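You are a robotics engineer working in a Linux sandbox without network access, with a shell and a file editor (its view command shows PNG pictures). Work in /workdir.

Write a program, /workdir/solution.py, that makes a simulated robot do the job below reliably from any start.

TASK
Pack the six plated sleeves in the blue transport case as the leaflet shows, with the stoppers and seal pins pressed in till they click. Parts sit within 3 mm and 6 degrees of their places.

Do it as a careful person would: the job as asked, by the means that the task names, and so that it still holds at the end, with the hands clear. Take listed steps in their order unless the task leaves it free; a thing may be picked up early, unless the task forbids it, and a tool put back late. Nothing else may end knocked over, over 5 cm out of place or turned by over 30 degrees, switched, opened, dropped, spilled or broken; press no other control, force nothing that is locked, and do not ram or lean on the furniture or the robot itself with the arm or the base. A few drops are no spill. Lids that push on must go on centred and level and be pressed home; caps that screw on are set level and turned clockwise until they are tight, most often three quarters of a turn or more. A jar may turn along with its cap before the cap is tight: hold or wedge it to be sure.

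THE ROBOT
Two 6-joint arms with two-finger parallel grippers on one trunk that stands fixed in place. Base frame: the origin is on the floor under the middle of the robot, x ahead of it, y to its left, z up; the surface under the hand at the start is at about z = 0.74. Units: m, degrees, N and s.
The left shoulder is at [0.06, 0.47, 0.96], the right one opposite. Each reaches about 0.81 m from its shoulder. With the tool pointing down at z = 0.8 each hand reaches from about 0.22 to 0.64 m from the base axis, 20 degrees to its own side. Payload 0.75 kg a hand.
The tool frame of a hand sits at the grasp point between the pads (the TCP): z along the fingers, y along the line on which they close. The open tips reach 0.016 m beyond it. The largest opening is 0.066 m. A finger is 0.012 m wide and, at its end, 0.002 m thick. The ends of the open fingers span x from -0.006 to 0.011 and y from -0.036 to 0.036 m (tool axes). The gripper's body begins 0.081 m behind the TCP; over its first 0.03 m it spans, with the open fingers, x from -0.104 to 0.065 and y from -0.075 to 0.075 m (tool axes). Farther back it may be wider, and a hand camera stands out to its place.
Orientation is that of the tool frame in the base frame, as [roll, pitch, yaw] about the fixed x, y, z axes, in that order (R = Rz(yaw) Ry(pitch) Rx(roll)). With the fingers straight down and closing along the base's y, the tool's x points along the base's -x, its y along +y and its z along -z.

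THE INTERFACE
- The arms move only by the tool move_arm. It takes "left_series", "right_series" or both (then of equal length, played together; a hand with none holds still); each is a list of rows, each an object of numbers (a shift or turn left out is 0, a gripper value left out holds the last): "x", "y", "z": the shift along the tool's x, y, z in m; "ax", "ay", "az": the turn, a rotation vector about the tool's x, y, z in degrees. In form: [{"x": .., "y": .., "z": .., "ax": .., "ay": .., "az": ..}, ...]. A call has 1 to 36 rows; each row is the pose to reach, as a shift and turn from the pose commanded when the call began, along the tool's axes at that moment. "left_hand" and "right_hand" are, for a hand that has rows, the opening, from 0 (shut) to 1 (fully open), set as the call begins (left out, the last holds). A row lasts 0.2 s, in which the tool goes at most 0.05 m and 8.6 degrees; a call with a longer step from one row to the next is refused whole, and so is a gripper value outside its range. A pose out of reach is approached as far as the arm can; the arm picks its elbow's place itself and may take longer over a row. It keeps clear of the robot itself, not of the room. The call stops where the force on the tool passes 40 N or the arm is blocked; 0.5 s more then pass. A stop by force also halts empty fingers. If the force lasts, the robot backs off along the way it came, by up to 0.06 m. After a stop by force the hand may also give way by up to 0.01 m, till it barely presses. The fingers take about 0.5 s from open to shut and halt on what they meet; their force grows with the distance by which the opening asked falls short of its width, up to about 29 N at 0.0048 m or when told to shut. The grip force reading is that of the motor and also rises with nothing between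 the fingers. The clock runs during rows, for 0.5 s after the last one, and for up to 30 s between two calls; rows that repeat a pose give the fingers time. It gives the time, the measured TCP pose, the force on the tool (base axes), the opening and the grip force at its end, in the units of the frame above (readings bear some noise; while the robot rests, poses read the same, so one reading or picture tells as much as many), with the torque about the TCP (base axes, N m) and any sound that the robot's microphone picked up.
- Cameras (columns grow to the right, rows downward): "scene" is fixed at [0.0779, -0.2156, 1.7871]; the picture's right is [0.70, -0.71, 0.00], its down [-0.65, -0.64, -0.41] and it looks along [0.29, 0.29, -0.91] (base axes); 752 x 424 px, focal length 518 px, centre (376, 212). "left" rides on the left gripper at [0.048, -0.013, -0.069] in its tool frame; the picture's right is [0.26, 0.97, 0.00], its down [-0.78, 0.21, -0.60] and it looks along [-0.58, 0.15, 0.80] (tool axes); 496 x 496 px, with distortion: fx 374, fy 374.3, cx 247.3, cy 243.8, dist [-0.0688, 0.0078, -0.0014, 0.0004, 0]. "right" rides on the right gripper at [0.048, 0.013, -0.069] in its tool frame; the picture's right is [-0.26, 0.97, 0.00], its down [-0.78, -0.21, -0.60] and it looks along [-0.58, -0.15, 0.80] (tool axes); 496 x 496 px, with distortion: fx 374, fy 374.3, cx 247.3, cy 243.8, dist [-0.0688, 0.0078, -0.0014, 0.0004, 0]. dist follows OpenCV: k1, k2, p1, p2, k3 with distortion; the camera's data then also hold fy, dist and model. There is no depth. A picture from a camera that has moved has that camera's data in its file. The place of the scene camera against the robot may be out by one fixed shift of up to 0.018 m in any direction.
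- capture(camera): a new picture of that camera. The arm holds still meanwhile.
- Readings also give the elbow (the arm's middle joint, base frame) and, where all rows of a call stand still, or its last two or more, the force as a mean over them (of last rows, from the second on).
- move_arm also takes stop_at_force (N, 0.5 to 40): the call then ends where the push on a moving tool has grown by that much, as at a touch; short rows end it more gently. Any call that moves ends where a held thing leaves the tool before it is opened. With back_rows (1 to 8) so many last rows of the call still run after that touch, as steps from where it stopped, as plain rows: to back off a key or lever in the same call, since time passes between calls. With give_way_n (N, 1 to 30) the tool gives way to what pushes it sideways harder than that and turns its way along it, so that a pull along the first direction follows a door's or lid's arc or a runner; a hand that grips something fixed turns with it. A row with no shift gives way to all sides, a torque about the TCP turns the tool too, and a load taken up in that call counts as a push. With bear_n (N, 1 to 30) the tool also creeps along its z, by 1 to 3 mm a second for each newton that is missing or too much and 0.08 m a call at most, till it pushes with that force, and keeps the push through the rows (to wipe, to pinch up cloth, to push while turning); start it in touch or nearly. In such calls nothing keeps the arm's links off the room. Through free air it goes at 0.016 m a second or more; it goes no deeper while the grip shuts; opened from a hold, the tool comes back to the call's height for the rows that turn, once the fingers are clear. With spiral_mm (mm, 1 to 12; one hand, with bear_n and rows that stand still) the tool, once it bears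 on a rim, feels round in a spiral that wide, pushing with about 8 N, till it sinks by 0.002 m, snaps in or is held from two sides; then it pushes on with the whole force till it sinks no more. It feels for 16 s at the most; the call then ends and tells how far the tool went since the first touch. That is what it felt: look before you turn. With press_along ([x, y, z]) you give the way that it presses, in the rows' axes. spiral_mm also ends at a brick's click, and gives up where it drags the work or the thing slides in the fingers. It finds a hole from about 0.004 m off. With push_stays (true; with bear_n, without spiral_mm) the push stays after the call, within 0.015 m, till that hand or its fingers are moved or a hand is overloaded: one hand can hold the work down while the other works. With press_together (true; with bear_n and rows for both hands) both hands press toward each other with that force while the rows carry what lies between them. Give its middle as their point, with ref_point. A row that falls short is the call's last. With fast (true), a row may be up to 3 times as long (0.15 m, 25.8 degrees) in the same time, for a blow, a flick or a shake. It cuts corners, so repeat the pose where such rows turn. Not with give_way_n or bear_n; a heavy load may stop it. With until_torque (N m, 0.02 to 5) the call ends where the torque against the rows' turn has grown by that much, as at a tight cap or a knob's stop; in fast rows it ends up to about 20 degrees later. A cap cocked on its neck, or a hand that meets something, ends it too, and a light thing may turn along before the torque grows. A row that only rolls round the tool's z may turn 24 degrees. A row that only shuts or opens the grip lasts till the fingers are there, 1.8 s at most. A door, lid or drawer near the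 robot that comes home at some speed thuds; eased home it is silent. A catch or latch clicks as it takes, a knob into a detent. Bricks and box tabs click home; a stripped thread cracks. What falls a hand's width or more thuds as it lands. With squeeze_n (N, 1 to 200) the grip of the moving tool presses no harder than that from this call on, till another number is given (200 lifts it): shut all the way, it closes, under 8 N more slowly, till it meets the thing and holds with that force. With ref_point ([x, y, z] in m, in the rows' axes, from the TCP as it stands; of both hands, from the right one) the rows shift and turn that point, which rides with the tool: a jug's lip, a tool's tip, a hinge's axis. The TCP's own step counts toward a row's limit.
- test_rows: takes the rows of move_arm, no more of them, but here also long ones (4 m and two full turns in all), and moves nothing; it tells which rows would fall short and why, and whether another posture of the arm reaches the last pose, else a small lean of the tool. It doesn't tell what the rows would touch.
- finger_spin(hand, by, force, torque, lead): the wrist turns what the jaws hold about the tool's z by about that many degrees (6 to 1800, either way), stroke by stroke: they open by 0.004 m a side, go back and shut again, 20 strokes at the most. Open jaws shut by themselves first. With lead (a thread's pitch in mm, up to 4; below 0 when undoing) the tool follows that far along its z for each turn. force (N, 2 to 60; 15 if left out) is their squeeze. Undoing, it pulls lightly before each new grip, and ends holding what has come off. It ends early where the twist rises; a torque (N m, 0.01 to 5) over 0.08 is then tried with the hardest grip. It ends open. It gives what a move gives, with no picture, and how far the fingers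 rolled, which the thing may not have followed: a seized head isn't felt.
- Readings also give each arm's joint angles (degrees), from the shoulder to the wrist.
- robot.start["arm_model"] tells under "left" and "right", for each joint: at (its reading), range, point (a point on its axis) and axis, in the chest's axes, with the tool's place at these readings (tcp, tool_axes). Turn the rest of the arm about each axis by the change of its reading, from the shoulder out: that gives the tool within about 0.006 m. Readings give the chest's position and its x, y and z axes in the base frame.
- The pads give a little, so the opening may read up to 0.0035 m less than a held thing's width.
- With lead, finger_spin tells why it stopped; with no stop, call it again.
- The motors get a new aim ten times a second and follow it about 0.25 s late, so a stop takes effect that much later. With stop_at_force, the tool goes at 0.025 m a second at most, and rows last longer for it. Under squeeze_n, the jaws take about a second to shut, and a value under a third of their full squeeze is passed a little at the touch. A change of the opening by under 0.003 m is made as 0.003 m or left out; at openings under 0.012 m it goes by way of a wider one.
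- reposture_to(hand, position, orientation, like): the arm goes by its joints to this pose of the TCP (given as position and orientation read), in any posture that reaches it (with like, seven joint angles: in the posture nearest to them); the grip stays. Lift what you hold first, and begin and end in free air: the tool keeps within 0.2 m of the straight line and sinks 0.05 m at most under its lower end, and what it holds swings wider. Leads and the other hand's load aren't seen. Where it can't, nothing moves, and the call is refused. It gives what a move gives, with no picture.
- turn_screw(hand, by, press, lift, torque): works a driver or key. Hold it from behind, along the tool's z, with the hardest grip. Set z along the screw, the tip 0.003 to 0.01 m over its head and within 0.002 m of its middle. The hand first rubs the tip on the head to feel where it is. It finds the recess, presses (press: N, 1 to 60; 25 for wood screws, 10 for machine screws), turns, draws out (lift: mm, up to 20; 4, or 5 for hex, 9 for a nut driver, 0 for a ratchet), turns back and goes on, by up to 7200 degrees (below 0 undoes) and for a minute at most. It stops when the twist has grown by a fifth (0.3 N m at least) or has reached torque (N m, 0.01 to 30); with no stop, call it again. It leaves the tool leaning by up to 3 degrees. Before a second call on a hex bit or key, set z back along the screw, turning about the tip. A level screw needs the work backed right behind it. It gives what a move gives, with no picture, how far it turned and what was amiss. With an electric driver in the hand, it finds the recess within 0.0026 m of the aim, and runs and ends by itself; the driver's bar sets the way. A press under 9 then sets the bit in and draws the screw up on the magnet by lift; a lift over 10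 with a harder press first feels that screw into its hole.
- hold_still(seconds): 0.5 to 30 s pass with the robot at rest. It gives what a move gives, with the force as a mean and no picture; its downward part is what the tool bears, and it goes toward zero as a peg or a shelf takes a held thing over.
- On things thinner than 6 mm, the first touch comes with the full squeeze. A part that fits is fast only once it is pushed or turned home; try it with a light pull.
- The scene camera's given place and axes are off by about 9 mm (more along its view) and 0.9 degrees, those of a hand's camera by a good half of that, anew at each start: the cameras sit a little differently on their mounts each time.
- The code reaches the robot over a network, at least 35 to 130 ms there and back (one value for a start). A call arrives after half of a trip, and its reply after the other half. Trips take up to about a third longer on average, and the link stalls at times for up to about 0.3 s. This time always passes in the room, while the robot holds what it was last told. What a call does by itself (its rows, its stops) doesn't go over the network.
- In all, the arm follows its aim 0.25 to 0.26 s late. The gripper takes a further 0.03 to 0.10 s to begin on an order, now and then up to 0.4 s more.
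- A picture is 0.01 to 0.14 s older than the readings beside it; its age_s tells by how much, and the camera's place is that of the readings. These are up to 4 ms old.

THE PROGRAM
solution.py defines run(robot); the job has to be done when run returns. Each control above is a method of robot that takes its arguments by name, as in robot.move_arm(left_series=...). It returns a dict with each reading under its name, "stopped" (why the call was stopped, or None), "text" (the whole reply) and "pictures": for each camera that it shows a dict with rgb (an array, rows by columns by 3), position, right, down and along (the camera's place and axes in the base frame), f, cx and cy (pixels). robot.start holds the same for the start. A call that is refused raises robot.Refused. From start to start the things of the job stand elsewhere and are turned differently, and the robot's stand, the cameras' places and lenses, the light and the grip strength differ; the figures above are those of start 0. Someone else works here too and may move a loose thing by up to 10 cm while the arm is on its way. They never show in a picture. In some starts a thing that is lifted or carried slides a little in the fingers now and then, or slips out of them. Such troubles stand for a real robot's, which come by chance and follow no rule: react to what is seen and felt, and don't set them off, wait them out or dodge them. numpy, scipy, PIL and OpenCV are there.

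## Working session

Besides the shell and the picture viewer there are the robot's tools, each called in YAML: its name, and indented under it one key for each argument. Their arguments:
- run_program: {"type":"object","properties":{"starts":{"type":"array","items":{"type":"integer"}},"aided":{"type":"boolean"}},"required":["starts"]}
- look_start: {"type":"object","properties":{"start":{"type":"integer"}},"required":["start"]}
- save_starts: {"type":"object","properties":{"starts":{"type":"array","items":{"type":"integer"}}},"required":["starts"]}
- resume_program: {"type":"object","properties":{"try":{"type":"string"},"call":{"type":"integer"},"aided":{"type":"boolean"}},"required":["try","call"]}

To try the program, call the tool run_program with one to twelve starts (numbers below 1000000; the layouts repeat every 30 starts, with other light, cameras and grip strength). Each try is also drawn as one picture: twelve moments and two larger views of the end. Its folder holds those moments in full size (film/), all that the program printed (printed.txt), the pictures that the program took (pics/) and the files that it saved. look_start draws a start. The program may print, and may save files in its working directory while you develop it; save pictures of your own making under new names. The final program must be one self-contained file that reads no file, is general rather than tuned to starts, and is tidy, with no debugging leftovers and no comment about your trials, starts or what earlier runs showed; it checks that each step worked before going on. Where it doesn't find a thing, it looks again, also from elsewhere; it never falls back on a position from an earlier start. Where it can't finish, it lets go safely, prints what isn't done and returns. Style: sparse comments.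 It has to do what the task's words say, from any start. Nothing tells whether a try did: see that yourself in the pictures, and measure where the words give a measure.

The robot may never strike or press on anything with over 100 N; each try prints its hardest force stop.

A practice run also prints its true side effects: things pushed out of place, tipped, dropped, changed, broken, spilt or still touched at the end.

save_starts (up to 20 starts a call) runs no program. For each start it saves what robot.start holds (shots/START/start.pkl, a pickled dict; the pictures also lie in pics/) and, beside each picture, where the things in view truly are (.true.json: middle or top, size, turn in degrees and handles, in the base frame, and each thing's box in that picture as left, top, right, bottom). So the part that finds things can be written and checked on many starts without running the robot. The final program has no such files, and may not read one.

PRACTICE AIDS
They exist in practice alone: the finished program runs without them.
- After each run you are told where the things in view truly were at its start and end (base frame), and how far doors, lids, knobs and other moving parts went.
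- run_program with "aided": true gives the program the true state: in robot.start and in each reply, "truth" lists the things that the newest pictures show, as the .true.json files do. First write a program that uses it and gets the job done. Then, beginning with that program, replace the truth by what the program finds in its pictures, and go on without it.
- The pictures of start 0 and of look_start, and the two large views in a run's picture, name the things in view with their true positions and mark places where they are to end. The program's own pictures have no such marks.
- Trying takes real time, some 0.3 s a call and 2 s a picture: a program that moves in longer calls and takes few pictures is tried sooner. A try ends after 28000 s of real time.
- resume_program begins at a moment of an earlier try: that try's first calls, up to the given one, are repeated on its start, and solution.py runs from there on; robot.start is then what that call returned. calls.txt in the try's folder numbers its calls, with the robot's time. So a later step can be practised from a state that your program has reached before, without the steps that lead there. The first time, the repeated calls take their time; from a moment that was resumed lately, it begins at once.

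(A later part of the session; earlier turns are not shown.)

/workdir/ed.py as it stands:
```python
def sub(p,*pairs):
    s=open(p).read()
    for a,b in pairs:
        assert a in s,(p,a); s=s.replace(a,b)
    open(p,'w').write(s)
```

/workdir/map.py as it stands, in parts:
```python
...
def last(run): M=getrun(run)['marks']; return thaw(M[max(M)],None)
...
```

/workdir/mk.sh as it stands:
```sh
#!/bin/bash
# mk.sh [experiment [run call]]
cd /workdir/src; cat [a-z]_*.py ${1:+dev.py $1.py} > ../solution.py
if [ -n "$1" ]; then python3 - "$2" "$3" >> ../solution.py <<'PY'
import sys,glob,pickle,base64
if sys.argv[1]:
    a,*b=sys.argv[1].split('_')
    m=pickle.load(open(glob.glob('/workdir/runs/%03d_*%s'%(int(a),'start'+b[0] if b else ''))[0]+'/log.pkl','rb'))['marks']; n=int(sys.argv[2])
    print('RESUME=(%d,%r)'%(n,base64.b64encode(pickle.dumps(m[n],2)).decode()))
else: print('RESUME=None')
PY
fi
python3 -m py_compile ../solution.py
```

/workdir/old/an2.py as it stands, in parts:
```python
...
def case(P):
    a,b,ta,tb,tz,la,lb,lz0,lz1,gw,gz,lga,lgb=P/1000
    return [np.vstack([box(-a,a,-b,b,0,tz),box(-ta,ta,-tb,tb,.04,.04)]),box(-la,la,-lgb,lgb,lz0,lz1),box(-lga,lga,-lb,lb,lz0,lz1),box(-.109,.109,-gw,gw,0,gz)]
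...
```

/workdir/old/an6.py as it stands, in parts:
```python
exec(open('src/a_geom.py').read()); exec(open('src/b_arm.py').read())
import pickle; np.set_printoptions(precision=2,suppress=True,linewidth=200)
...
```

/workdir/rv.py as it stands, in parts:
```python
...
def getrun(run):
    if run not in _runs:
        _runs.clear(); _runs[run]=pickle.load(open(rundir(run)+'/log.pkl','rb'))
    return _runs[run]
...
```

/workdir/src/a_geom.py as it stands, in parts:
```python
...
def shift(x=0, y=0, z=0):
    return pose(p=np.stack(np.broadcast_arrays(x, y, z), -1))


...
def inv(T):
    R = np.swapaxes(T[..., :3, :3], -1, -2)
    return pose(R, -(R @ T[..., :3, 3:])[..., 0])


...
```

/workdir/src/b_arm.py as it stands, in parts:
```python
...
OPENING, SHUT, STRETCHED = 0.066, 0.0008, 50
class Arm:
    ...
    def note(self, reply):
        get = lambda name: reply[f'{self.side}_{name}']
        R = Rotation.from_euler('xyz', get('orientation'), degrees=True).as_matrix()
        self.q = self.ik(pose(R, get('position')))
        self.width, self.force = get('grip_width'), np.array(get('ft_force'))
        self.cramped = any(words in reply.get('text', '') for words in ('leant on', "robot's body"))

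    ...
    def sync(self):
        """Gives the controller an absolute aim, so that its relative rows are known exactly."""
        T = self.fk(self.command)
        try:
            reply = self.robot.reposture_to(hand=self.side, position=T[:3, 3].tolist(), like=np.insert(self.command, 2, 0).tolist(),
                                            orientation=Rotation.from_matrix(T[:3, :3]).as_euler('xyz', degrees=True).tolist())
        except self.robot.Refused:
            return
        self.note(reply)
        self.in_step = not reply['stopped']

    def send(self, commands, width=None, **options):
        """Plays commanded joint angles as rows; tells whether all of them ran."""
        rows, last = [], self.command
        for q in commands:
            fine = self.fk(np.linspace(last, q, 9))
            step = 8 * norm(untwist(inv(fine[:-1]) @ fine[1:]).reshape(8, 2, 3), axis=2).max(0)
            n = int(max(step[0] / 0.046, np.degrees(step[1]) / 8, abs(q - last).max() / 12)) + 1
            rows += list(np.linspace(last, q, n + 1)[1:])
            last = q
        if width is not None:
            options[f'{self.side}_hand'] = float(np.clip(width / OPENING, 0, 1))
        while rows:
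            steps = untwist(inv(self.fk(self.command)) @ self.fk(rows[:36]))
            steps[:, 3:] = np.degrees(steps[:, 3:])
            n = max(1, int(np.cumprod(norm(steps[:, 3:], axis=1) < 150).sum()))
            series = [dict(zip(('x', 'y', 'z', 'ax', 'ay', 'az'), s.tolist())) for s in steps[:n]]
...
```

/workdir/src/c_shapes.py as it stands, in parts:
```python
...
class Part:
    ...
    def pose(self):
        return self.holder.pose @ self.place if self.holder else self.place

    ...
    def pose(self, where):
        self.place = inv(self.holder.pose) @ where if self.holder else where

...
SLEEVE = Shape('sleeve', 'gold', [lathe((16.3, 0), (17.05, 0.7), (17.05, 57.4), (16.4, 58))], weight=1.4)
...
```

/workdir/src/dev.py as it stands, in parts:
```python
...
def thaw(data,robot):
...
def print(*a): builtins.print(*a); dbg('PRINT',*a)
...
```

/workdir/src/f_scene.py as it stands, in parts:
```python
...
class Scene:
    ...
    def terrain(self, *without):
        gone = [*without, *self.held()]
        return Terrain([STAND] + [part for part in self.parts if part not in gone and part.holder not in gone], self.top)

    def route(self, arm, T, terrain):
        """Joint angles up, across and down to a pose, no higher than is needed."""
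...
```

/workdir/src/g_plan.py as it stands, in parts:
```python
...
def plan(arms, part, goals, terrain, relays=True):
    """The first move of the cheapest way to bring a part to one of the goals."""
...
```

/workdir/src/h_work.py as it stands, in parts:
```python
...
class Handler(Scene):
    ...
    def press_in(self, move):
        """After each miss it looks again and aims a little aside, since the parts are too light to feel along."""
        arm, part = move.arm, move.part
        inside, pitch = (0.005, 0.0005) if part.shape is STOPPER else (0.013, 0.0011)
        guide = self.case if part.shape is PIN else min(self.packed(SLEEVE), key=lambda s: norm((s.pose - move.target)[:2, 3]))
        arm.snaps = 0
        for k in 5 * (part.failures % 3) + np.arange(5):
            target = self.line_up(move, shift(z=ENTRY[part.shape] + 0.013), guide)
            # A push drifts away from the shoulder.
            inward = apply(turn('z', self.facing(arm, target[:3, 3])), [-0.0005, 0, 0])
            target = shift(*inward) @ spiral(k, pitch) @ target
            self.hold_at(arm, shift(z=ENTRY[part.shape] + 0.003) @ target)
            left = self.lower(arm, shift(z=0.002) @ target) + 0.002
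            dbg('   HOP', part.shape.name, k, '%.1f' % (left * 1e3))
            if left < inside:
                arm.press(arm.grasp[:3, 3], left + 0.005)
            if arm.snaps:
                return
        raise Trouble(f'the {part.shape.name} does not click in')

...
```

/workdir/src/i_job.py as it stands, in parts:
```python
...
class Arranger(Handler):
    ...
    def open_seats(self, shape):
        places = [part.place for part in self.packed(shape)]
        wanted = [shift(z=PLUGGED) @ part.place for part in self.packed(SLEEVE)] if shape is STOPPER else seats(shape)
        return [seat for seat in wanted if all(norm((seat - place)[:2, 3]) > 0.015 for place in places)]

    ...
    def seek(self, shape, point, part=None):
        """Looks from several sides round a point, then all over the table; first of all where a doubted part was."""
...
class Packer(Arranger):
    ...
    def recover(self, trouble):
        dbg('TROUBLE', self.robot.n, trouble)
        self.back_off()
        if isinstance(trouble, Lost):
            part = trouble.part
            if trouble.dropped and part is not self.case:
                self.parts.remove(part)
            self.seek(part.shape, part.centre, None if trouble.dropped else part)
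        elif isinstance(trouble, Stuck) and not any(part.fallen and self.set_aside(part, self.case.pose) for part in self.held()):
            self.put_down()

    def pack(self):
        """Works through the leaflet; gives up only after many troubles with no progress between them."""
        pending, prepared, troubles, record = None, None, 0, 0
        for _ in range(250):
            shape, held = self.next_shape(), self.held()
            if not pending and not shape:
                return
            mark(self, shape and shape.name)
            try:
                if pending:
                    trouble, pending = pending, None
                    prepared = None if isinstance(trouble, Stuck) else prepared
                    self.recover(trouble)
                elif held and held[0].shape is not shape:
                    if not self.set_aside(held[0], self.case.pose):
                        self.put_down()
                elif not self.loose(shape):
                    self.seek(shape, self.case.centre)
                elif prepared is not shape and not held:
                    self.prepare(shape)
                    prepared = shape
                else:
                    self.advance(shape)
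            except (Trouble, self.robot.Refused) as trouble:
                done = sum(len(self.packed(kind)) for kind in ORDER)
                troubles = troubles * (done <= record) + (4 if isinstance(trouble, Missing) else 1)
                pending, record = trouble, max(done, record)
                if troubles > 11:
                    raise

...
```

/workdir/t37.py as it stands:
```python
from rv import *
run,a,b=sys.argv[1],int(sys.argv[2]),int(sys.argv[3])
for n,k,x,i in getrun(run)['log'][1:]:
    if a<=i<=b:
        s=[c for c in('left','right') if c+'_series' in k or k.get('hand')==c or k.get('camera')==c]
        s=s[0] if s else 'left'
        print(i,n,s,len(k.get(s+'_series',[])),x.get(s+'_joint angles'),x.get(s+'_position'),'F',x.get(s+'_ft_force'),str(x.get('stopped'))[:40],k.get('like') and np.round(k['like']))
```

```bash
cd /workdir && python3 t37.py 27_18 385 408; python3 - <<'EOF'
from rv import *
D=getrun('27_18')
for n,k,x,i in D['log'][1:]:
    if i in(396,397): print(x['text'][:900]); print(np.array([[r[c] for c in('x','y','z','ax','ay','az')] for r in k['left_series']])[:12]*[1e3,1e3,1e3,1,1,1])
S=thaw(D['marks'][395],None); A=S.arms[0]; print(A.crank,A.q,A.upper,A.fore)
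m=plan(S.arms,A.load,[S.case.pose@s for s in S.open_seats(SLEEVE)],S.terrain(A.load))
print(np.array(S.route(A,m.target@shift(z=.05)@inv(A.grasp),S.terrain()))[:16])
EOF
```

```text
385 move_arm left 21 [10.3, 56.2, 0.0, 62.8, 53.1, 19.7, -64.1] [0.7291, 0.2933, 0.8059] F [-4.0, 0.3, 3.6] None None
386 capture left 0 None None F None None None
387 move_arm left 26 [12.3, 63.6, 0.0, 43.1, 32.2, 27.5, -40.6] [0.7624, 0.2662, 0.8275] F [-13.5, 2.3, 3.0] None None
388 capture left 0 None None F None None None
389 move_arm left 3 [12.3, 63.7, 0.0, 43.4, 32.6, 27.5, -41.0] [0.7613, 0.2659, 0.8247] F [6.9, -0.5, 0.5] None None
390 move_arm left 10 [12.2, 65.6, 0.0, 43.4, 34.5, 25.7, -43.1] [0.7616, 0.2675, 0.8065] F [-10.1, 1.5, 3.0] None None
391 move_arm left 3 [12.2, 65.7, 0.0, 43.2, 34.2, 26.1, -43.6] [0.7605, 0.2673, 0.8046] F [-16.1, 1.3, 3.8] None None
392 move_arm left 3 [12.3, 65.7, 0.0, 43.1, 34.2, 26.0, -42.6] [0.7611, 0.2673, 0.8054] F [-6.0, 1.4, 2.7] None None
393 move_arm left 2 [12.3, 65.9, 0.0, 43.0, 35.1, 25.9, -43.6] [0.7615, 0.2656, 0.8056] F [0.7, 0.2, 1.1] None None
394 move_arm left 12 [12.3, 63.1, 0.0, 43.8, 32.3, 28.2, -40.3] [0.7589, 0.2656, 0.8276] F [19.5, -3.6, -9.2] None None
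395 capture left 0 None None F None None None
396 move_arm left 36 [12.3, 62.4, 0.0, 44.1, 27.7, 32.6, -35.1] [0.7482, 0.2688, 0.8219] F [6.4, -0.8, -2.3] stopped in row 6 (left hand): the force  None
397 move_arm left 36 [12.3, 62.3, 0.0, 44.2, 26.4, 34.2, -33.5] [0.7439, 0.2694, 0.8179] F [7.2, -1.3, -2.0] stopped in row 3 (left hand): the force  None
398 move_arm left 36 [12.3, 62.1, 0.0, 44.6, 25.7, 35.4, -32.4] [0.7397, 0.2705, 0.8152] F [1.5, 0.6, -0.3] stopped in row 3 (left hand): the force  None
399 move_arm left 13 [12.3, 57.2, 0.0, 44.0, 24.2, 38.5, -30.2] [0.7428, 0.2694, 0.8719] F [20.6, -4.6, -5.7] None None
400 move_arm left 36 [12.3, 56.1, 0.0, 44.5, 23.3, 39.5, -28.8] [0.7407, 0.2708, 0.8801] F [-2.5, -0.6, -2.2] stopped in row 4 (left hand): the force  None
401 move_arm left 36 [12.1, 55.8, 0.0, 43.5, 22.2, 43.3, -26.9] [0.7337, 0.2721, 0.8816] F [4.8, -1.0, 0.1] stopped in row 5 (left hand): the force  None
402 move_arm left 36 [12.2, 55.6, 0.0, 43.4, 21.1, 45.4, -25.1] [0.729, 0.2734, 0.8803] F [6.0, -1.2, 0.0] stopped in row 4 (left hand): the force  None
403 move_arm left 13 [12.2, 51.0, 0.0, 42.5, 19.7, 49.0, -22.9] [0.7258, 0.2743, 0.9349] F [19.4, -3.4, -4.3] None None
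404 move_arm left 36 [60.3, 45.4, 0.0, 58.0, -52.3, 58.5, 85.0] [0.4867, -0.0056, 0.9333] F [1.2, -2.2, 0.1] None None
405 move_arm left 7 [60.2, 50.7, 0.0, 61.0, -56.9, 53.7, 92.7] [0.4879, -0.0065, 0.868] F [-2.6, 2.8, 0.5] None None
406 capture left 0 None None F None None None
407 move_arm left 3 [60.2, 50.9, 0.0, 61.0, -56.7, 53.8, 92.2] [0.4873, -0.0059, 0.8648] F [-4.9, 8.4, 0.1] None None
408 move_arm left 3 [60.2, 51.0, 0.0, 61.0, -56.7, 53.8, 91.9] [0.4872, -0.0058, 0.864] F [-2.4, 3.9, 0.1] None None
time_s: 765.2
left_position: [0.7482, 0.2688, 0.8219]
left_orientation: [-176.5, 45.8, 152.1]
left_ft_force: [6.4, -0.8, -2.3]
left_moment: [0.03, 0.13, -0.05]
left_grip_width: 0.0335
left_grasp_force: 32.9
left_joint angles: [12.3, 62.4, 0.0, 44.1, 27.7, 32.6, -35.1]
left_elbow: [0.3471, 0.4071, 1.046]
right_position: [0.31, -0.4457, 1.0016]
right_orientation: [179.3, 1.0, -175.4]
right_ft_force: [-0.3, -0.9, -0.5]
right_moment: [-0.02, 0.02, -0.01]
right_grip_width: 0.066
right_grasp_force: 0.1
right_joint angles: [5.0, -19.9, 0.0, 121.6, 0.7, 77.3, 0.2]
right_elbow: [0.014, -0.4741, 1.2621]
left joints allow a turn about the tool's z of: [140.0, -210.0]
chest position: [0.0001, -0.0, 0.9599]
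chest axes: [[1.0, 0.0, -0.0001], [0.0, 1.0, 0.0], [0.0001, 0.0, 1.0]]
stops so far: 1, the hardest at 40 N
stopped in row 6 (left hand): the force on the tool passed its limit at 40 N (the readin
[[  -8.57   -0.69   -7.67    0.13    0.23   -0.14]
 [ -19.38   -1.16  -16.89    0.15    0.23   -0.14]
 [ -30.95   -1.62  -26.66    0.16    0.12   -0.12]
 [ -41.29   -2.31  -36.4     0.18    0.13   -0.13]
 [ -51.66   -3.07  -46.46    0.2     0.11   -0.13]
 [ -61.56   -3.97  -56.71    0.22    0.12   -0.14]
 [ -71.48   -4.96  -67.3     0.24    0.1    -0.14]
 [ -80.91   -6.08  -78.06    0.26    0.12   -0.15]
 [ -90.39   -7.29  -89.18    0.27    0.1    -0.15]
 [ -92.63   -7.95  -91.83    0.38    0.08   -0.06]
 [ -97.07   -9.3   -97.17    0.59    0.03    0.11]
 [-103.28  -11.25 -104.87    0.9    -0.03    0.37]]
time_s: 766.4
left_position: [0.7439, 0.2694, 0.8179]
left_orientation: [-175.8, 44.0, 152.7]
left_ft_force: [7.2, -1.3, -2.0]
left_moment: [0.12, 0.14, -0.1]
left_grip_width: 0.0335
left_grasp_force: 33.5
left_joint angles: [12.3, 62.3, 0.0, 44.2, 26.4, 34.2, -33.5]
left_elbow: [0.347, 0.4069, 1.047]
right_position: [0.31, -0.4457, 1.0016]
right_orientation: [179.3, 1.0, -175.4]
right_ft_force: [0.2, 0.3, 0.3]
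right_moment: [0.0, -0.01, 0.07]
right_grip_width: 0.066
right_grasp_force: 0.0
right_joint angles: [5.0, -19.9, 0.0, 121.6, 0.7, 77.3, 0.2]
right_elbow: [0.014, -0.4741, 1.2621]
left joints allow a turn about the tool's z of: [140.0, -210.0]
chest position: [0.0001, -0.0, 0.9599]
chest axes: [[1.0, 0.0, -0.0001], [0.0, 1.0, 0.0], [0.0001, 0.0, 1.0]]
stops so far: 2, the hardest at 40 N
stopped in row 3 (left hand): the force on the tool passed its limit at 40 N (the readings are 
[[ -34.34   -1.02  -27.98   -0.31   -2.15    0.29]
 [ -54.52   -1.16  -43.28   -0.53   -3.44    0.62]
 [ -63.87   -2.41  -54.71   -0.51   -3.43    0.62]
 [ -73.2    -3.76  -66.5    -0.5    -3.45    0.62]
 [ -81.98   -5.24  -78.4    -0.47   -3.43    0.61]
 [ -90.75   -6.82  -90.69   -0.46   -3.45    0.61]
 [ -98.94   -8.54 -103.07   -0.44   -3.43    0.6 ]
 [-100.77   -9.24 -105.81   -0.35   -3.44    0.68]
 [-104.38  -10.66 -111.32   -0.17   -3.48    0.85]
 [-109.42  -12.71 -119.25    0.09   -3.53    1.1 ]
 [-114.32  -14.79 -127.25    0.34   -3.57    1.36]
 [-117.67  -16.27 -132.89    0.52   -3.6     1.53]]
11.236056298071691 [-12.32  63.    44.02 -32.45  28.12  40.4 ] 0.30582853038917085 0.2999834828786412
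[[-12.32  61.58  44.01 -31.15  29.34  38.89]
 [-12.33  60.17  43.99 -29.95  30.57  37.49]
 [-12.33  58.75  43.98 -28.84  31.81  36.17]
 [-12.33  57.33  43.96 -27.82  33.08  34.94]
 [-12.34  55.9   43.94 -26.87  34.35  33.79]
 [-12.34  54.48  43.93 -26.    35.64  32.7 ]
 [-12.34  53.04  43.91 -25.18  36.95  31.67]
 [-12.34  51.61  43.89 -24.42  38.27  30.69]
 [-12.35  50.16  43.87 -23.71  39.6   29.76]
 [-12.35  49.82  43.87 -23.71  39.94  29.76]
 [-12.35  49.14  43.87 -23.71  40.62  29.76]
 [-12.35  48.17  43.87 -23.71  41.6   29.76]
 [-12.35  47.19  43.87 -23.71  42.57  29.76]
 [-12.35  46.51  43.87 -23.71  43.25  29.76]
 [-12.35  46.17  43.87 -23.71  43.59  29.76]
 [-12.35  46.06  43.87 -23.71  43.71  29.76]]
```

```bash
cd /workdir && for s in 0 18; do grep -B4 -A7 "TROUBLE.*stopper" runs/027_start$s/out.txt | grep -v "TRUE" | cut -c1-330; done; grep -B22 -A28 "TROUBLE.*long divider" runs/027_start14/out.txt | grep -v "TRUE" | cut -c1-140; grep -B16 -A22 "TROUBLE.*askew" runs/027_start0/out.txt | cut -c1-160
```

```text
    settle 3 [-0.23 -0.12 -5.12  0.01  0.14 -0.07]
    settle 1 [-0.07 -0.49 -0.54 -0.22  0.06  0.65]
   gripped 0.0 [ 0.4  0.5 -0.3 -0.1  0.1  0.7] q [-44.04  26.97 113.28  -0.18  29.14  -2.04]
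== call 460 t 876.3 real 700 stopper
TROUBLE 460 lost sight of the stopper
   measure 465 stopper 0 34 [0. 0. 0. 0. 0. 0.] sd [4.  4.  1.5]
   measure 468 stopper 0 31 [0. 0. 0. 0. 0. 0.] sd [4.  4.  1.5]
   measure 471 stopper 0 33 [0. 0. 0. 0. 0. 0.] sd [4.  4.  1.5]
   measure 465 stopper 0 0 [0. 0. 0. 0. 0. 0.] sd [4.  4.  1.5]
   measure 468 stopper 0 14 [0. 0. 0. 0. 0. 0.] sd [4.  4.  1.5]
   measure 471 stopper 0 14 [0. 0. 0. 0. 0. 0.] sd [4.  4.  1.5]
   measure 465 stopper 0 0 [0. 0. 0. 0. 0. 0.] sd [4.  4.  1.5]
== call 503 t 909.9 real 724 stopper
   right [ 0.41 -0.18  0.75] goal 1 cost 5.0 skew 0 grasp [ 0.   0.  16.4] tilt 20
   measure 507 stopper 0 67 [0. 0. 0. 0. 0. 0.] sd [4.  4.  1.5]
== call 507 t 926.0 real 733 stopper
TROUBLE 507 lost sight of the stopper
   measure 512 stopper 0 26 [0. 0. 0. 0. 0. 0.] sd [4.  4.  1.5]
   measure 515 stopper 0 29 [0. 0. 0. 0. 0. 0.] sd [4.  4.  1.5]
   measure 517 stopper 0 28 [0. 0. 0. 0. 0. 0.] sd [4.  4.  1.5]
   measure 512 stopper 0 12 [0. 0. 0. 0. 0. 0.] sd [4.  4.  1.5]
   measure 515 stopper 0 13 [ 0.4 -1.1 -0.3 -0.  -0.  -0. ] sd [3.93 3.76 1.44]
   measure 517 stopper 0 0 [0. 0. 0. 0. 0. 0.] sd [4.  4.  1.5]
   measure 512 stopper 0 3 [0. 0. 0. 0. 0. 0.] sd [4.  4.  1.5]
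    lower [ 0.34 -0.8   0.64] Fz 0.6
   measure 140 case 254 264 [-0.2 -1.1  0.   0.  -0.   0.1] sd [0.2  0.22 0.31]
== call 140 t 395.9 real 296 long divider
   left [0.6  0.25 0.77] goal 0 cost 5.7 skew 0 grasp [-11.   0.  24.] tilt 15
   measure 142 long divider 77 83 [-0.5 -0.4  0.   0.  -0.1  0.1] sd [0.33 1.43 1.2 ]
   measure 144 long divider 95 97 [-0.3  0.7 -0.3  0.2 -0.   0.1] sd [0.24 1.14 1.23]
    settle 2 [ 1.48 -0.63 -2.3  -0.03 -0.48  0.09]
    settle 2 [ 0.96  0.47  0.58  0.14 -0.19  0.01]
   gripped 0.002 [-1.3  0.2  0.1 -0.2 -0.3 -0. ] q [-17.48  56.98  51.33 -12.29  68.67  82.69]
   in hand 152 long divider [(140, 141), (139, 141), (141, 141)] [-0.1  0.  -0.2  0.4  0.7 -0.1] w 0.002
== call 152 t 414.5 real 310 long divider
   left [0.6  0.25 0.79] goal 0 cost 3.7 skew 0 grasp [-11.   0.  24.] tilt 15
   in hand 154 long divider [(140, 140), (141, 142), (141, 141)] [-0.   0.  -0.1  0.1 -0.  -0.1] w 0.002
   measure 154 case 178 183 [0.2 0.1 0.7 0.1 0.2 0.1] sd [2.01 3.46 0.16]
   off [-0.2 -1.2 -1.5 -0.1 -0.1 -0.1]
    settle 2 [ 0.25 -0.04 -1.12  0.03  0.11 -0.09]
    bring [ 0.5 -0.3  0.4 -0.1 -0.1  0.3] Fz 3.5
    bring [-1.2  0.  -1.5 -0.   0.2  0.5] Fz 1.1
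    bring [ 0.3  0.1  1.2 -0.   0.1  0.1] Fz -2.6
    settle 2 [ 0.73 -1.24 -0.77 -0.4  -0.48 -0.4 ]
    lower [ 2.13 -2.26 34.73] Fz 6.0
== call 163 t 432.4 real 324 long divider
TROUBLE 163 the long divider does not slide in
== call 164 t 435.6 real 326 long divider
   left [0.41 0.1  0.81] goal 0 cost 3.7 skew 0 grasp [-11.   0.  24.] tilt 15
   in hand 166 long divider [(141, 141), (139, 140), (140, 140)] [-0.   0.  -0.   0.  -0.1 -0. ] w 0.002
   measure 166 case 178 183 [0.1 0.  0.6 0.2 0.1 0.1] sd [2.02 3.45 0.15]
   off [ 1.2 -1.4 -0.5 -0.1 -0.4 -0.1]
    settle 3 [ 0.06  0.11 -0.72  0.21  0.07  0.09]
    bring [ 0.6  0.3  0.1 -0.  -0.1  0.2] Fz 2.5
    bring [-0.3  0.2 -0.6  0.1  0.   0.2] Fz 0.9
    bring [ 0.   0.8 -0.3 -0.1  0.3  0.1] Fz -4.4
    settle 2 [ 0.53  0.32  0.67  0.02 -0.39 -0.34]
    lower [ 0.14 -0.63 29.14] Fz 4.1
    lower [-0.46  0.4  25.44] Fz 4.0
    lower [-0.98  0.67 20.31] Fz 2.3
    lower [ 1.03  0.22 17.5 ] Fz 3.3
    lower [ 0.22 -0.43 14.46] Fz 4.0
    lower [ 0.07 -0.14 10.35] Fz 3.4
    lower [-0.04  0.21  6.74] Fz 3.5
    lower [-0.12  0.7   3.02] Fz 3.0
    lower [-0.34  0.64  0.12] Fz 5.1
   measure 186 case 123 126 [ 0.4 -0.9  0.6  0.1  0.1 -0. ] sd [0.36 0.62 0.14]
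   measure 186 long divider 165 168 [ 0.1  0.1 -0.1 -0.4 -0.2 -0. ] sd [0.64 0.78 1.17]
   SEAT [ 0.8  0.1  3.9 -0.  -0.5 -0. ]
== call 187 t 463.5 real 346 short divider
  rack effort 0.6601440488128277
  workload 5.787237020938553 [] 0
== call 187 t 463.5 real 346 short divider
   left [0.53 0.26 0.77] goal 0 cost 4.5 skew 0 grasp [-20.   0.  24.] tilt 5
   dividers [[(63, 167), (132, 171), (47, 89)], [(93, 104), (180, 196), (132, 171)]]
left off [-0.62 -0.25  0.    1.61  0.62 -1.89] mount [ 53.48 -19.   -76.22] [-31.41 -23.54  72.19] n 15
right off [-0.28  0.07 -0.54  0.39  1.94  0.97] mount [ 48.89   9.4  -68.21] [-26.27 -33.87 101.41] n 15
case(468 46 760 y88)  leaflet(749 101 872 y1)  hood(355 -275 784 y75)  rack(583 341 749 y81)  pin block(348 80 750 y90)  sleeve(634 191 769 y3)  sleeve(445 339 
== call 114 t 312.1 real 240 long divider
  rack effort 2.1975913378691407
  workload 17.25814955472578 ['seal pin'] 0
  better [0.47 0.05] 88.17602272486678 ['seal pin'] 12.00814955472578
   carry seal pin [0.6  0.12 0.75] left cost 17.0 skew -35 to [ 0.35 -0.06] 11
   measure 117 seal pin 52 52 [ 0.4  0.9  0.4  0.  -0.  -0.8] sd [0.99 0.49 0.6 ]
   measure 119 seal pin 75 75 [-1.1 -0.4  0.7  0.1 -0.1 -0.4] sd [0.44 0.23 0.46]
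    settle 3 [ 0.51 -0.6  -1.81  0.03 -0.73  0.41]
    settle 1 [ 0.45 -0.16 -0.95 -0.18  0.26 -0.02]
   squared 0.022 skew -35 q [-39.29  62.7   48.51  29.27  53.93 -68.3 ]
== call 125 t 359.9 real 282 long divider
TROUBLE 125 the seal pin sits askew in the hand
    lower [-0.76  0.51 11.56] Fz 4.2
    lower [-0.9   0.74  6.69] Fz 3.6
    lower [ 0.92 -2.    5.1 ] Fz 2.7
    lower [-0.1  -1.09  2.26] Fz 3.0
    lower [-0.45 -0.67  0.8 ] Fz 5.0
== call 134 t 377.5 real 295 long divider
  rack effort 2.1975913378691407
  workload 12.70814955472578 [] 0
  better [0.47 0.05] 88.17602272486678 [] 7.458149554725781
== call 134 t 377.5 real 298 long divider
   left [0.62 0.34 0.77] goal 0 cost 6.7 skew 0 grasp [-11.   0.  24.] tilt 15
   measure 136 long divider 65 65 [-0.3  0.1 -0.   0.  -0.1  0. ] sd [0.25 1.64 1.24]
   measure 138 long divider 81 82 [ 0.   0.2 -0.  -0.  -0.1 -0.1] sd [0.34 1.19 1.22]
    settle 3 [-0.02 -0.59 -2.3  -0.28 -0.24 -0.52]
    settle 0 [-0.31  0.41  0.27  0.08 -0.13  0.19]
   gripped 0.002 [-0.2  0.9  0.7 -0.1 -0.1  0.1] q [ -6.29  58.53  47.9  -17.76  74.69  98.79]
   in hand 145 long divider [(148, 149), (146, 147), (147, 148)] [-0.  -0.1  0.2  0.4 -0.3 -0.5] w 0.002
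== call 145 t 400.8 real 314 long divider
   left [0.62 0.33 0.8 ] goal 0 cost 4.2 skew 0 grasp [-11.   0.  24.] tilt 15
   in hand 147 long divider [(148, 149), (148, 149), (148, 149)] [ 0.  -0.  -0.   0.2 -0.  -0.1] w 0.002
   measure 147 case 139 139 [ 0.3  0.4  0.1  0.  -0.2 -0.2] sd [0.1  1.06 0.22]
   off [ 0.3 -0.4  0.8 -0.3 -0.3  0.2]
```

```bash
cd /workdir && cat > e.py <<'EOF'
from ed import sub
sub('src/b_arm.py',
("like=np.insert(self.command, 2, 0).tolist(),","like=self.reading,"),
("self.width, self.force = get('grip_width'), np.array(get('ft_force'))","self.width, self.force, self.reading = get('grip_width'), np.array(get('ft_force')), list(get('joint angles'))"),
("""            n = int(max(step[0] / 0.046, np.degrees(step[1]) / 8, abs(q - last).max() / 12)) + 1
""","""            # In a stretched arm, the friction of a quick shoulder reads as a blow.
            pace = [12, 0.5 if min(q[2], last[2]) < STRETCHED - 1 else 12, 12, 12, 12, 12]
            n = int(max(step[0] / 0.046, np.degrees(step[1]) / 8, max(abs(q - last) / pace))) + 1
"""))
sub('src/h_work.py',("(0.013, 0.0011)","(0.0142, 0.0011)"))
sub('src/i_job.py',
("""            if trouble.dropped and part is not self.case:
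                self.parts.remove(part)
            self.seek(part.shape, part.centre, None if trouble.dropped else part)
""","""            if trouble.dropped and part is not self.case:
                self.parts = [other for other in self.parts if other is not part]
            self.seek(part.shape, part.centre, part if part in self.parts and not trouble.dropped else None)
"""),
("""                    trouble, pending = pending, None
                    prepared = None if isinstance(trouble, Stuck) else prepared
                    self.recover(trouble)
""","""                    prepared = None if isinstance(pending, Stuck) else prepared
                    self.recover(pending)
                    pending = None
"""),
("""                pending, record = trouble, max(done, record)
""","""                pending = pending if isinstance(pending, Lost) and type(trouble) is Trouble else trouble
                record = max(done, record)
"""))
EOF
python3 e.py && ./mk.sh e10 && cp -r src old/src_028 && python3 t37.py 27_18 1 12 | cut -c1-220
```

```text
1 move_arm left 26 [4.9, -18.5, 0.0, 121.1, -0.1, 78.1, 0.1] [0.3107, 0.4487, 0.9982] F [0.4, 0.5, 3.3] None None
2 reposture_to left 0 [4.9, -18.5, 0.0, 121.4, -0.1, 77.9, 0.1] [0.3102, 0.4486, 0.9966] F [3.5, -1.2, 2.7] None [ -5. -19.   0. 121.  -0.  78.  -0.]
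3 move_arm right 30 [5.1, -18.8, 0.0, 121.4, -0.2, 78.1, 0.3] [0.3093, -0.4486, 0.998] F [2.2, 0.7, 2.8] None None
4 reposture_to right 0 [5.1, -18.8, 0.0, 121.4, -0.2, 78.1, 0.3] [0.3092, -0.4486, 0.9976] F [-0.7, -0.5, 2.7] None [  5. -19.   0. 121.  -0.  78.  -0.]
5 move_arm left 16 [20.0, -3.7, 0.0, 116.7, 0.0, 77.1, -0.4] [0.3244, 0.3736, 0.9493] F [1.1, 0.3, 3.4] None None
6 capture left 0 None None F None None None
7 move_arm left 11 [5.0, -4.3, 0.0, 117.1, -0.1, 77.0, -0.2] [0.3383, 0.4463, 0.9501] F [7.6, -1.5, -0.2] None None
8 capture left 0 None None F None None None
9 move_arm left 11 [-10.1, -3.7, 0.0, 116.9, 0.0, 77.2, 0.0] [0.3356, 0.519, 0.9487] F [-1.7, -0.5, 0.2] None None
10 capture left 0 None None F None None None
11 move_arm left 24 [40.1, -4.3, 0.0, 117.0, -0.1, 77.1, 0.4] [0.2742, 0.2897, 0.9511] F [0.4, 0.1, -2.2] None None
12 capture left 0 None None F None None None
```

run_program:
  starts: [19,20,21,22,23,24,25,18]
  aided: true

```text
start 19: the program ran to its end; ended at 1883 s after 974 calls; force stops 0; side effects: none; picture: runs/028_start19/film.png
truly, at the start (base frame, m): transport case middle [0.503, -0.025, 0.76], turned -93.0 degrees; long divider middle [0.614, 0.238, 0.765], turned -94.0 degrees; short divider middle [0.544, 0.243, 0.765], turned -94.0 degrees; short divider middle [0.579, 0.241, 0.765], turned -94.0 degrees; plated sleeve middle [0.357, 0.223, 0.769], turned -28.0 degrees; plated sleeve middle [0.465, 0.142, 0.769], turned -158.0 degrees; plated sleeve middle [0.373, 0.14, 0.769], turned 51.0 degrees; plated sleeve middle [0.456, 0.222, 0.769], turned 95.0 degrees; plated sleeve middle [0.598, 0.093, 0.769], turned -83.0 degrees; plated sleeve middle [0.689, 0.263, 0.769], turned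 129.0 degrees; clear hood middle [0.48, -0.298, 0.784], turned 68.0 degrees; green stopper middle [0.599, -0.105, 0.753], turned -22.0 degrees; green stopper middle [0.357, -0.115, 0.753], turned 46.0 degrees; green stopper middle [0.351, -0.172, 0.753], turned 11.0 degrees; green stopper middle [0.406, 0.054, 0.753], turned 70.0 degrees; green stopper middle [0.618, -0.006, 0.753], turned -43.0 degrees
truly, at the end (base frame, m): transport case middle [0.47, 0.013, 0.76], turned -121.0 degrees; long divider middle [0.471, 0.013, 0.761], turned -121.0 degrees; short divider middle [0.482, 0.033, 0.761], turned -31.0 degrees; short divider middle [0.459, -0.007, 0.761], turned -30.0 degrees; plated sleeve middle [0.466, -0.037, 0.773], turned 74.0 degrees; plated sleeve middle [0.474, 0.062, 0.773], turned -169.0 degrees; plated sleeve middle [0.452, 0.024, 0.773], turned 32.0 degrees; plated sleeve middle [0.428, -0.014, 0.773], turned 89.0 degrees; plated sleeve middle [0.49, 0.002, 0.773], turned -98.0 degrees; plated sleeve middle [0.514, 0.039, 0.773], turned 85.0 degrees; clear hood middle [0.471, 0.013, 0.804], turned 59.0 degrees; green stopper middle [0.452, 0.024, 0.805], turned -3.0 degrees; green stopper middle [0.428, -0.014, 0.805], turned 35.0 degrees; green stopper middle [0.466, -0.037, 0.805], turned -26.0 degrees; green stopper middle [0.474, 0.062, 0.805], turned 56.0 degrees; green stopper middle [0.514, 0.039, 0.805], turned -32.0 degrees
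The case is packed and sealed.

start 20: the program ran to its end; ended at 1779 s after 975 calls; force stops 0; side effects: none; picture: runs/028_start20/film.png
truly, at the start (base frame, m): transport case middle [0.522, 0.009, 0.76], turned -86.0 degrees; long divider middle [0.636, 0.292, 0.765], turned -70.0 degrees; short divider middle [0.57, 0.268, 0.765], turned -70.0 degrees; short divider middle [0.603, 0.28, 0.765], turned -70.0 degrees; plated sleeve middle [0.461, 0.351, 0.769], turned 50.0 degrees; plated sleeve middle [0.622, 0.119, 0.769], turned 9.0 degrees; plated sleeve middle [0.372, 0.303, 0.769], turned 126.0 degrees; plated sleeve middle [0.287, 0.165, 0.769], turned -44.0 degrees; plated sleeve middle [0.474, 0.484, 0.769], turned 135.0 degrees; plated sleeve middle [0.405, 0.187, 0.769], turned -26.0 degrees; clear hood middle [0.575, -0.323, 0.784], turned 7.0 degrees; green stopper middle [0.552, -0.203, 0.753], turned 127.0 degrees; green stopper middle [0.417, -0.201, 0.753], turned 138.0 degrees; green stopper middle [0.296, -0.187, 0.753], turned 70.0 degrees; green stopper middle [0.299, -0.103, 0.753], turned 60.0 degrees; green stopper middle [0.417, -0.118, 0.753], turned 115.0 degrees
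truly, at the end (base frame, m): transport case middle [0.482, 0.09, 0.76], turned -91.0 degrees; long divider middle [0.482, 0.091, 0.761], turned -91.0 degrees; short divider middle [0.483, 0.113, 0.761], turned -1.0 degrees; short divider middle [0.481, 0.068, 0.761], turned -1.0 degrees; plated sleeve middle [0.459, 0.092, 0.773], turned 18.0 degrees; plated sleeve middle [0.459, 0.137, 0.773], turned 118.0 degrees; plated sleeve middle [0.503, 0.046, 0.773], turned 28.0 degrees; plated sleeve middle [0.459, 0.046, 0.773], turned 100.0 degrees; plated sleeve middle [0.505, 0.136, 0.773], turned -29.0 degrees; clear hood middle [0.482, 0.09, 0.804], turned 89.0 degrees; green stopper middle [0.459, 0.046, 0.805], turned 174.0 degrees; green stopper middle [0.459, 0.092, 0.805], turned -109.0 degrees; green stopper middle [0.505, 0.136, 0.805], turned 144.0 degrees; green stopper middle [0.505, 0.091, 0.805], turned 102.0 degrees; green stopper middle [0.503, 0.046, 0.805], turned -158.0 degrees; green stopper middle [0.459, 0.137, 0.805], turned -160.0 degrees
The case is packed and sealed.

start 21: the program ran to its end; ended at 1758 s after 894 calls; force stops 0; side effects: none; picture: runs/028_start21/film.png
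truly, at the start (base frame, m): transport case middle [0.5, 0.03, 0.76], turned -90.0 degrees; long divider middle [0.572, 0.342, 0.765], turned -69.0 degrees; short divider middle [0.507, 0.317, 0.765], turned -69.0 degrees; short divider middle [0.539, 0.33, 0.765], turned -69.0 degrees; plated sleeve middle [0.367, 0.17, 0.769], turned 88.0 degrees; plated sleeve middle [0.426, 0.273, 0.769], turned 53.0 degrees; plated sleeve middle [0.461, 0.2, 0.769], turned 50.0 degrees; plated sleeve middle [0.312, -0.08, 0.769], turned 41.0 degrees; plated sleeve middle [0.407, 0.059, 0.769], turned -130.0 degrees; plated sleeve middle [0.749, 0.323, 0.769], turned -73.0 degrees; clear hood middle [0.653, -0.302, 0.784], turned 151.0 degrees; green stopper middle [0.404, -0.056, 0.753], turned 172.0 degrees; green stopper middle [0.607, -0.062, 0.753], turned 177.0 degrees; green stopper middle [0.392, -0.127, 0.753], turned -51.0 degrees; green stopper middle [0.307, 0.22, 0.753], turned 57.0 degrees; green stopper middle [0.65, -0.131, 0.753], turned -128.0 degrees
truly, at the end (base frame, m): transport case middle [0.505, 0.028, 0.76], turned -90.0 degrees; long divider middle [0.505, 0.028, 0.761], turned -90.0 degrees; short divider middle [0.505, 0.006, 0.761], turned 0.0 degrees; short divider middle [0.504, 0.051, 0.761], turned 0.0 degrees; plated sleeve middle [0.482, -0.017, 0.773], turned -19.0 degrees; plated sleeve middle [0.526, 0.027, 0.773], turned 3.0 degrees; plated sleeve middle [0.482, 0.028, 0.773], turned 20.0 degrees; plated sleeve middle [0.527, 0.073, 0.773], turned 85.0 degrees; plated sleeve middle [0.482, 0.073, 0.773], turned -124.0 degrees; plated sleeve middle [0.527, -0.017, 0.773], turned -155.0 degrees; clear hood middle [0.505, 0.029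, 0.804], turned -90.0 degrees; green stopper middle [0.482, 0.073, 0.805], turned -174.0 degrees; green stopper middle [0.526, 0.027, 0.805], turned 178.0 degrees; green stopper middle [0.527, -0.017, 0.805], turned -123.0 degrees; green stopper middle [0.482, 0.028, 0.805], turned 118.0 degrees; green stopper middle [0.527, 0.073, 0.805], turned -84.0 degrees
The case is packed and sealed.

start 22: the program ran to its end; ended at 1596 s after 879 calls; force stops 0; side effects: none; picture: runs/028_start22/film.png
truly, at the start (base frame, m): transport case middle [0.514, 0.075, 0.76], turned -4.0 degrees; long divider middle [0.601, 0.378, 0.765], turned -68.0 degrees; short divider middle [0.536, 0.351, 0.765], turned -68.0 degrees; short divider middle [0.568, 0.364, 0.765], turned -68.0 degrees; plated sleeve middle [0.616, 0.204, 0.769], turned 65.0 degrees; plated sleeve middle [0.302, 0.398, 0.769], turned 122.0 degrees; plated sleeve middle [0.305, 0.329, 0.769], turned 51.0 degrees; plated sleeve middle [0.451, 0.315, 0.769], turned -94.0 degrees; plated sleeve middle [0.414, 0.251, 0.769], turned -112.0 degrees; plated sleeve middle [0.51, 0.206, 0.769], turned -48.0 degrees; clear hood middle [0.528, -0.199, 0.784], turned -90.0 degrees; green stopper middle [0.436, -0.237, 0.753], turned -37.0 degrees; green stopper middle [0.285, 0.024, 0.753], turned -63.0 degrees; green stopper middle [0.345, -0.158, 0.753], turned -114.0 degrees; green stopper middle [0.31, -0.106, 0.753], turned 7.0 degrees; green stopper middle [0.403, 0.187, 0.753], turned -173.0 degrees
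truly, at the end (base frame, m): transport case middle [0.471, 0.098, 0.76], turned -74.0 degrees; long divider middle [0.471, 0.098, 0.761], turned -75.0 degrees; short divider middle [0.465, 0.119, 0.761], turned 16.0 degrees; short divider middle [0.477, 0.076, 0.761], turned 15.0 degrees; plated sleeve middle [0.492, 0.104, 0.773], turned 171.0 degrees; plated sleeve middle [0.462, 0.048, 0.773], turned 117.0 degrees; plated sleeve middle [0.48, 0.147, 0.773], turned -99.0 degrees; plated sleeve middle [0.438, 0.134, 0.773], turned -118.0 degrees; plated sleeve middle [0.449, 0.093, 0.773], turned -28.0 degrees; clear hood middle [0.471, 0.098, 0.804], turned -74.0 degrees; green stopper middle [0.492, 0.104, 0.805], turned 34.0 degrees; green stopper middle [0.48, 0.147, 0.805], turned 11.0 degrees; green stopper middle [0.449, 0.093, 0.805], turned 153.0 degrees; green stopper middle [0.462, 0.048, 0.805], turned 45.0 degrees; green stopper middle [0.438, 0.134, 0.805], turned -156.0 degrees; green stopper middle [0.504, 0.06, 0.805], turned 150.0 degrees
The case is packed and sealed.

start 23: the program ran to its end; ended at 1821 s after 983 calls; force stops 0; side effects: none; picture: runs/028_start23/film.png
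truly, at the start (base frame, m): transport case middle [0.471, -0.032, 0.76], turned -94.0 degrees; long divider middle [0.619, 0.223, 0.765], turned -101.0 degrees; short divider middle [0.55, 0.236, 0.765], turned -101.0 degrees; short divider middle [0.585, 0.23, 0.765], turned -101.0 degrees; plated sleeve middle [0.399, 0.396, 0.769], turned 18.0 degrees; plated sleeve middle [0.374, 0.157, 0.769], turned 4.0 degrees; plated sleeve middle [0.335, 0.407, 0.769], turned -115.0 degrees; plated sleeve middle [0.316, 0.198, 0.769], turned 15.0 degrees; plated sleeve middle [0.34, 0.296, 0.769], turned 140.0 degrees; plated sleeve middle [0.405, 0.255, 0.769], turned 151.0 degrees; clear hood middle [0.568, -0.365, 0.784], turned 77.0 degrees; green stopper middle [0.582, -0.137, 0.753], turned -130.0 degrees; green stopper middle [0.581, 0.057, 0.753], turned 7.0 degrees; green stopper middle [0.368, -0.164, 0.753], turned -164.0 degrees; green stopper middle [0.559, -0.205, 0.753], turned 118.0 degrees; green stopper middle [0.298, -0.097, 0.753], turned -40.0 degrees
truly, at the end (base frame, m): transport case middle [0.437, 0.058, 0.76], turned -90.0 degrees; long divider middle [0.437, 0.059, 0.761], turned -90.0 degrees; short divider middle [0.437, 0.081, 0.761], turned 0.0 degrees; short divider middle [0.437, 0.036, 0.761], turned 0.0 degrees; plated sleeve middle [0.415, 0.013, 0.773], turned -31.0 degrees; plated sleeve middle [0.415, 0.103, 0.773], turned 7.0 degrees; plated sleeve middle [0.46, 0.014, 0.773], turned -163.0 degrees; plated sleeve middle [0.415, 0.058, 0.773], turned 8.0 degrees; plated sleeve middle [0.46, 0.059, 0.773], turned 111.0 degrees; plated sleeve middle [0.459, 0.104, 0.773], turned 136.0 degrees; clear hood middle [0.438,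 0.059, 0.804], turned 90.0 degrees; green stopper middle [0.46, 0.014, 0.805], turned -118.0 degrees; green stopper middle [0.459, 0.104, 0.805], turned 24.0 degrees; green stopper middle [0.415, 0.058, 0.805], turned -49.0 degrees; green stopper middle [0.415, 0.013, 0.805], turned 142.0 degrees; green stopper middle [0.46, 0.059, 0.805], turned 14.0 degrees
The case is packed and sealed.

start 24: the program ran to its end; ended at 2158 s after 985 calls; force stops 0; side effects: none; picture: runs/028_start24/film.png
truly, at the start (base frame, m): transport case middle [0.521, 0.015, 0.76], turned -180.0 degrees; long divider middle [0.607, 0.171, 0.765], turned -87.0 degrees; short divider middle [0.537, 0.167, 0.765], turned -87.0 degrees; short divider middle [0.572, 0.169, 0.765], turned -87.0 degrees; plated sleeve middle [0.338, 0.201, 0.769], turned -49.0 degrees; plated sleeve middle [0.319, 0.379, 0.769], turned -172.0 degrees; plated sleeve middle [0.439, 0.325, 0.769], turned 5.0 degrees; plated sleeve middle [0.368, 0.066, 0.769], turned -5.0 degrees; plated sleeve middle [0.351, 0.139, 0.769], turned -70.0 degrees; plated sleeve middle [0.47, 0.226, 0.769], turned -143.0 degrees; clear hood middle [0.558, -0.329, 0.784], turned -110.0 degrees; green stopper middle [0.3, 0.059, 0.753], turned -89.0 degrees; green stopper middle [0.375, -0.319, 0.753], turned 114.0 degrees; green stopper middle [0.43, -0.282, 0.753], turned -97.0 degrees; green stopper middle [0.331, -0.205, 0.753], turned 28.0 degrees; green stopper middle [0.562, -0.166, 0.753], turned 18.0 degrees
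truly, at the end (base frame, m): transport case middle [0.449, 0.083, 0.76], turned 92.0 degrees; long divider middle [0.449, 0.083, 0.761], turned -88.0 degrees; short divider middle [0.449, 0.105, 0.761], turned 2.0 degrees; short divider middle [0.45, 0.06, 0.761], turned 2.0 degrees; plated sleeve middle [0.425, 0.127, 0.773], turned -46.0 degrees; plated sleeve middle [0.471, 0.084, 0.773], turned -156.0 degrees; plated sleeve middle [0.427, 0.082, 0.773], turned -19.0 degrees; plated sleeve middle [0.47, 0.129, 0.773], turned 7.0 degrees; plated sleeve middle [0.428, 0.038, 0.773], turned -77.0 degrees; clear hood middle [0.449, 0.084, 0.804], turned -88.0 degrees; green stopper middle [0.425, 0.127, 0.805], turned -86.0 degrees; green stopper middle [0.47, 0.129, 0.805], turned 157.0 degrees; green stopper middle [0.427, 0.082, 0.805], turned 41.0 degrees; green stopper middle [0.471, 0.084, 0.805], turned 154.0 degrees; green stopper middle [0.474, 0.038, 0.805], turned 67.0 degrees; green stopper middle [0.428, 0.038, 0.805], turned 152.0 degrees
Giving up: lost sight of the case
Not done: 1 x seal pin.

start 25: the program ran to its end; ended at 1747 s after 966 calls; force stops 0; side effects: none; picture: runs/028_start25/film.png
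truly, at the start (base frame, m): transport case middle [0.5, 0.13, 0.76], turned -90.0 degrees; long divider middle [0.557, 0.414, 0.765], turned -71.0 degrees; short divider middle [0.491, 0.391, 0.765], turned -71.0 degrees; short divider middle [0.524, 0.403, 0.765], turned -71.0 degrees; plated sleeve middle [0.399, 0.262, 0.769], turned 153.0 degrees; plated sleeve middle [0.383, 0.43, 0.769], turned -157.0 degrees; plated sleeve middle [0.636, 0.531, 0.769], turned 59.0 degrees; plated sleeve middle [0.616, -0.038, 0.769], turned -55.0 degrees; plated sleeve middle [0.715, 0.415, 0.769], turned 77.0 degrees; plated sleeve middle [0.625, 0.235, 0.769], turned -36.0 degrees; clear hood middle [0.567, -0.219, 0.784], turned 100.0 degrees; green stopper middle [0.395, 0.045, 0.753], turned 32.0 degrees; green stopper middle [0.29, -0.054, 0.753], turned 24.0 degrees; green stopper middle [0.427, -0.045, 0.753], turned -116.0 degrees; green stopper middle [0.601, 0.074, 0.753], turned 46.0 degrees; green stopper middle [0.454, -0.106, 0.753], turned -12.0 degrees
truly, at the end (base frame, m): transport case middle [0.505, 0.128, 0.76], turned -90.0 degrees; long divider middle [0.505, 0.128, 0.761], turned -90.0 degrees; short divider middle [0.505, 0.15, 0.761], turned 0.0 degrees; short divider middle [0.505, 0.105, 0.761], turned -1.0 degrees; plated sleeve middle [0.482, 0.127, 0.773], turned 120.0 degrees; plated sleeve middle [0.483, 0.173, 0.773], turned 178.0 degrees; plated sleeve middle [0.527, 0.173, 0.773], turned 22.0 degrees; plated sleeve middle [0.528, 0.127, 0.773], turned -28.0 degrees; plated sleeve middle [0.482, 0.084, 0.773], turned 20.0 degrees; plated sleeve middle [0.528, 0.082, 0.773], turned -49.0 degrees; clear hood middle [0.506, 0.127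, 0.804], turned 90.0 degrees; green stopper middle [0.483, 0.173, 0.805], turned 42.0 degrees; green stopper middle [0.527, 0.173, 0.805], turned 86.0 degrees; green stopper middle [0.528, 0.082, 0.805], turned -98.0 degrees; green stopper middle [0.482, 0.127, 0.805], turned -30.0 degrees; green stopper middle [0.528, 0.127, 0.805], turned -48.0 degrees
The case is packed and sealed.

start 18: the program ran to its end; ended at 1610 s after 850 calls; force stops 0; side effects: none; picture: runs/028_start18/film.png
truly, at the start (base frame, m): transport case middle [0.471, 0.046, 0.76], turned -89.0 degrees; long divider middle [0.616, 0.322, 0.765], turned -82.0 degrees; short divider middle [0.546, 0.312, 0.765], turned -82.0 degrees; short divider middle [0.581, 0.317, 0.765], turned -82.0 degrees; plated sleeve middle [0.372, 0.159, 0.769], turned 162.0 degrees; plated sleeve middle [0.475, 0.268, 0.769], turned -104.0 degrees; plated sleeve middle [0.361, 0.235, 0.769], turned 40.0 degrees; plated sleeve middle [0.77, 0.259, 0.769], turned 4.0 degrees; plated sleeve middle [0.353, 0.299, 0.769], turned 170.0 degrees; plated sleeve middle [0.478, 0.204, 0.769], turned 22.0 degrees; clear hood middle [0.586, -0.257, 0.784], turned -84.0 degrees; green stopper middle [0.408, -0.231, 0.753], turned -92.0 degrees; green stopper middle [0.624, 0.092, 0.753], turned -90.0 degrees; green stopper middle [0.32, -0.098, 0.753], turned 103.0 degrees; green stopper middle [0.414, -0.176, 0.753], turned 172.0 degrees; green stopper middle [0.298, 0.075, 0.753], turned 160.0 degrees
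truly, at the end (base frame, m): transport case middle [0.474, 0.045, 0.76], turned -88.0 degrees; long divider middle [0.474, 0.045, 0.761], turned -88.0 degrees; short divider middle [0.474, 0.067, 0.761], turned 2.0 degrees; short divider middle [0.476, 0.022, 0.761], turned 2.0 degrees; plated sleeve middle [0.496, 0.091, 0.773], turned -172.0 degrees; plated sleeve middle [0.45, 0.09, 0.773], turned -122.0 degrees; plated sleeve middle [0.453, -0.001, 0.773], turned 64.0 degrees; plated sleeve middle [0.499, 0.001, 0.773], turned 39.0 degrees; plated sleeve middle [0.497, 0.046, 0.773], turned -175.0 degrees; plated sleeve middle [0.452, 0.045, 0.773], turned 1.0 degrees; clear hood middle [0.475, 0.045, 0.804], turned -88.0 degrees; green stopper middle [0.499, 0.001, 0.805], turned 19.0 degrees; green stopper middle [0.497, 0.046, 0.805], turned -124.0 degrees; green stopper middle [0.452, 0.045, 0.805], turned 132.0 degrees; green stopper middle [0.453, -0.001, 0.805], turned -139.0 degrees; green stopper middle [0.45, 0.09, 0.805], turned 133.0 degrees
The case is packed and sealed.
```

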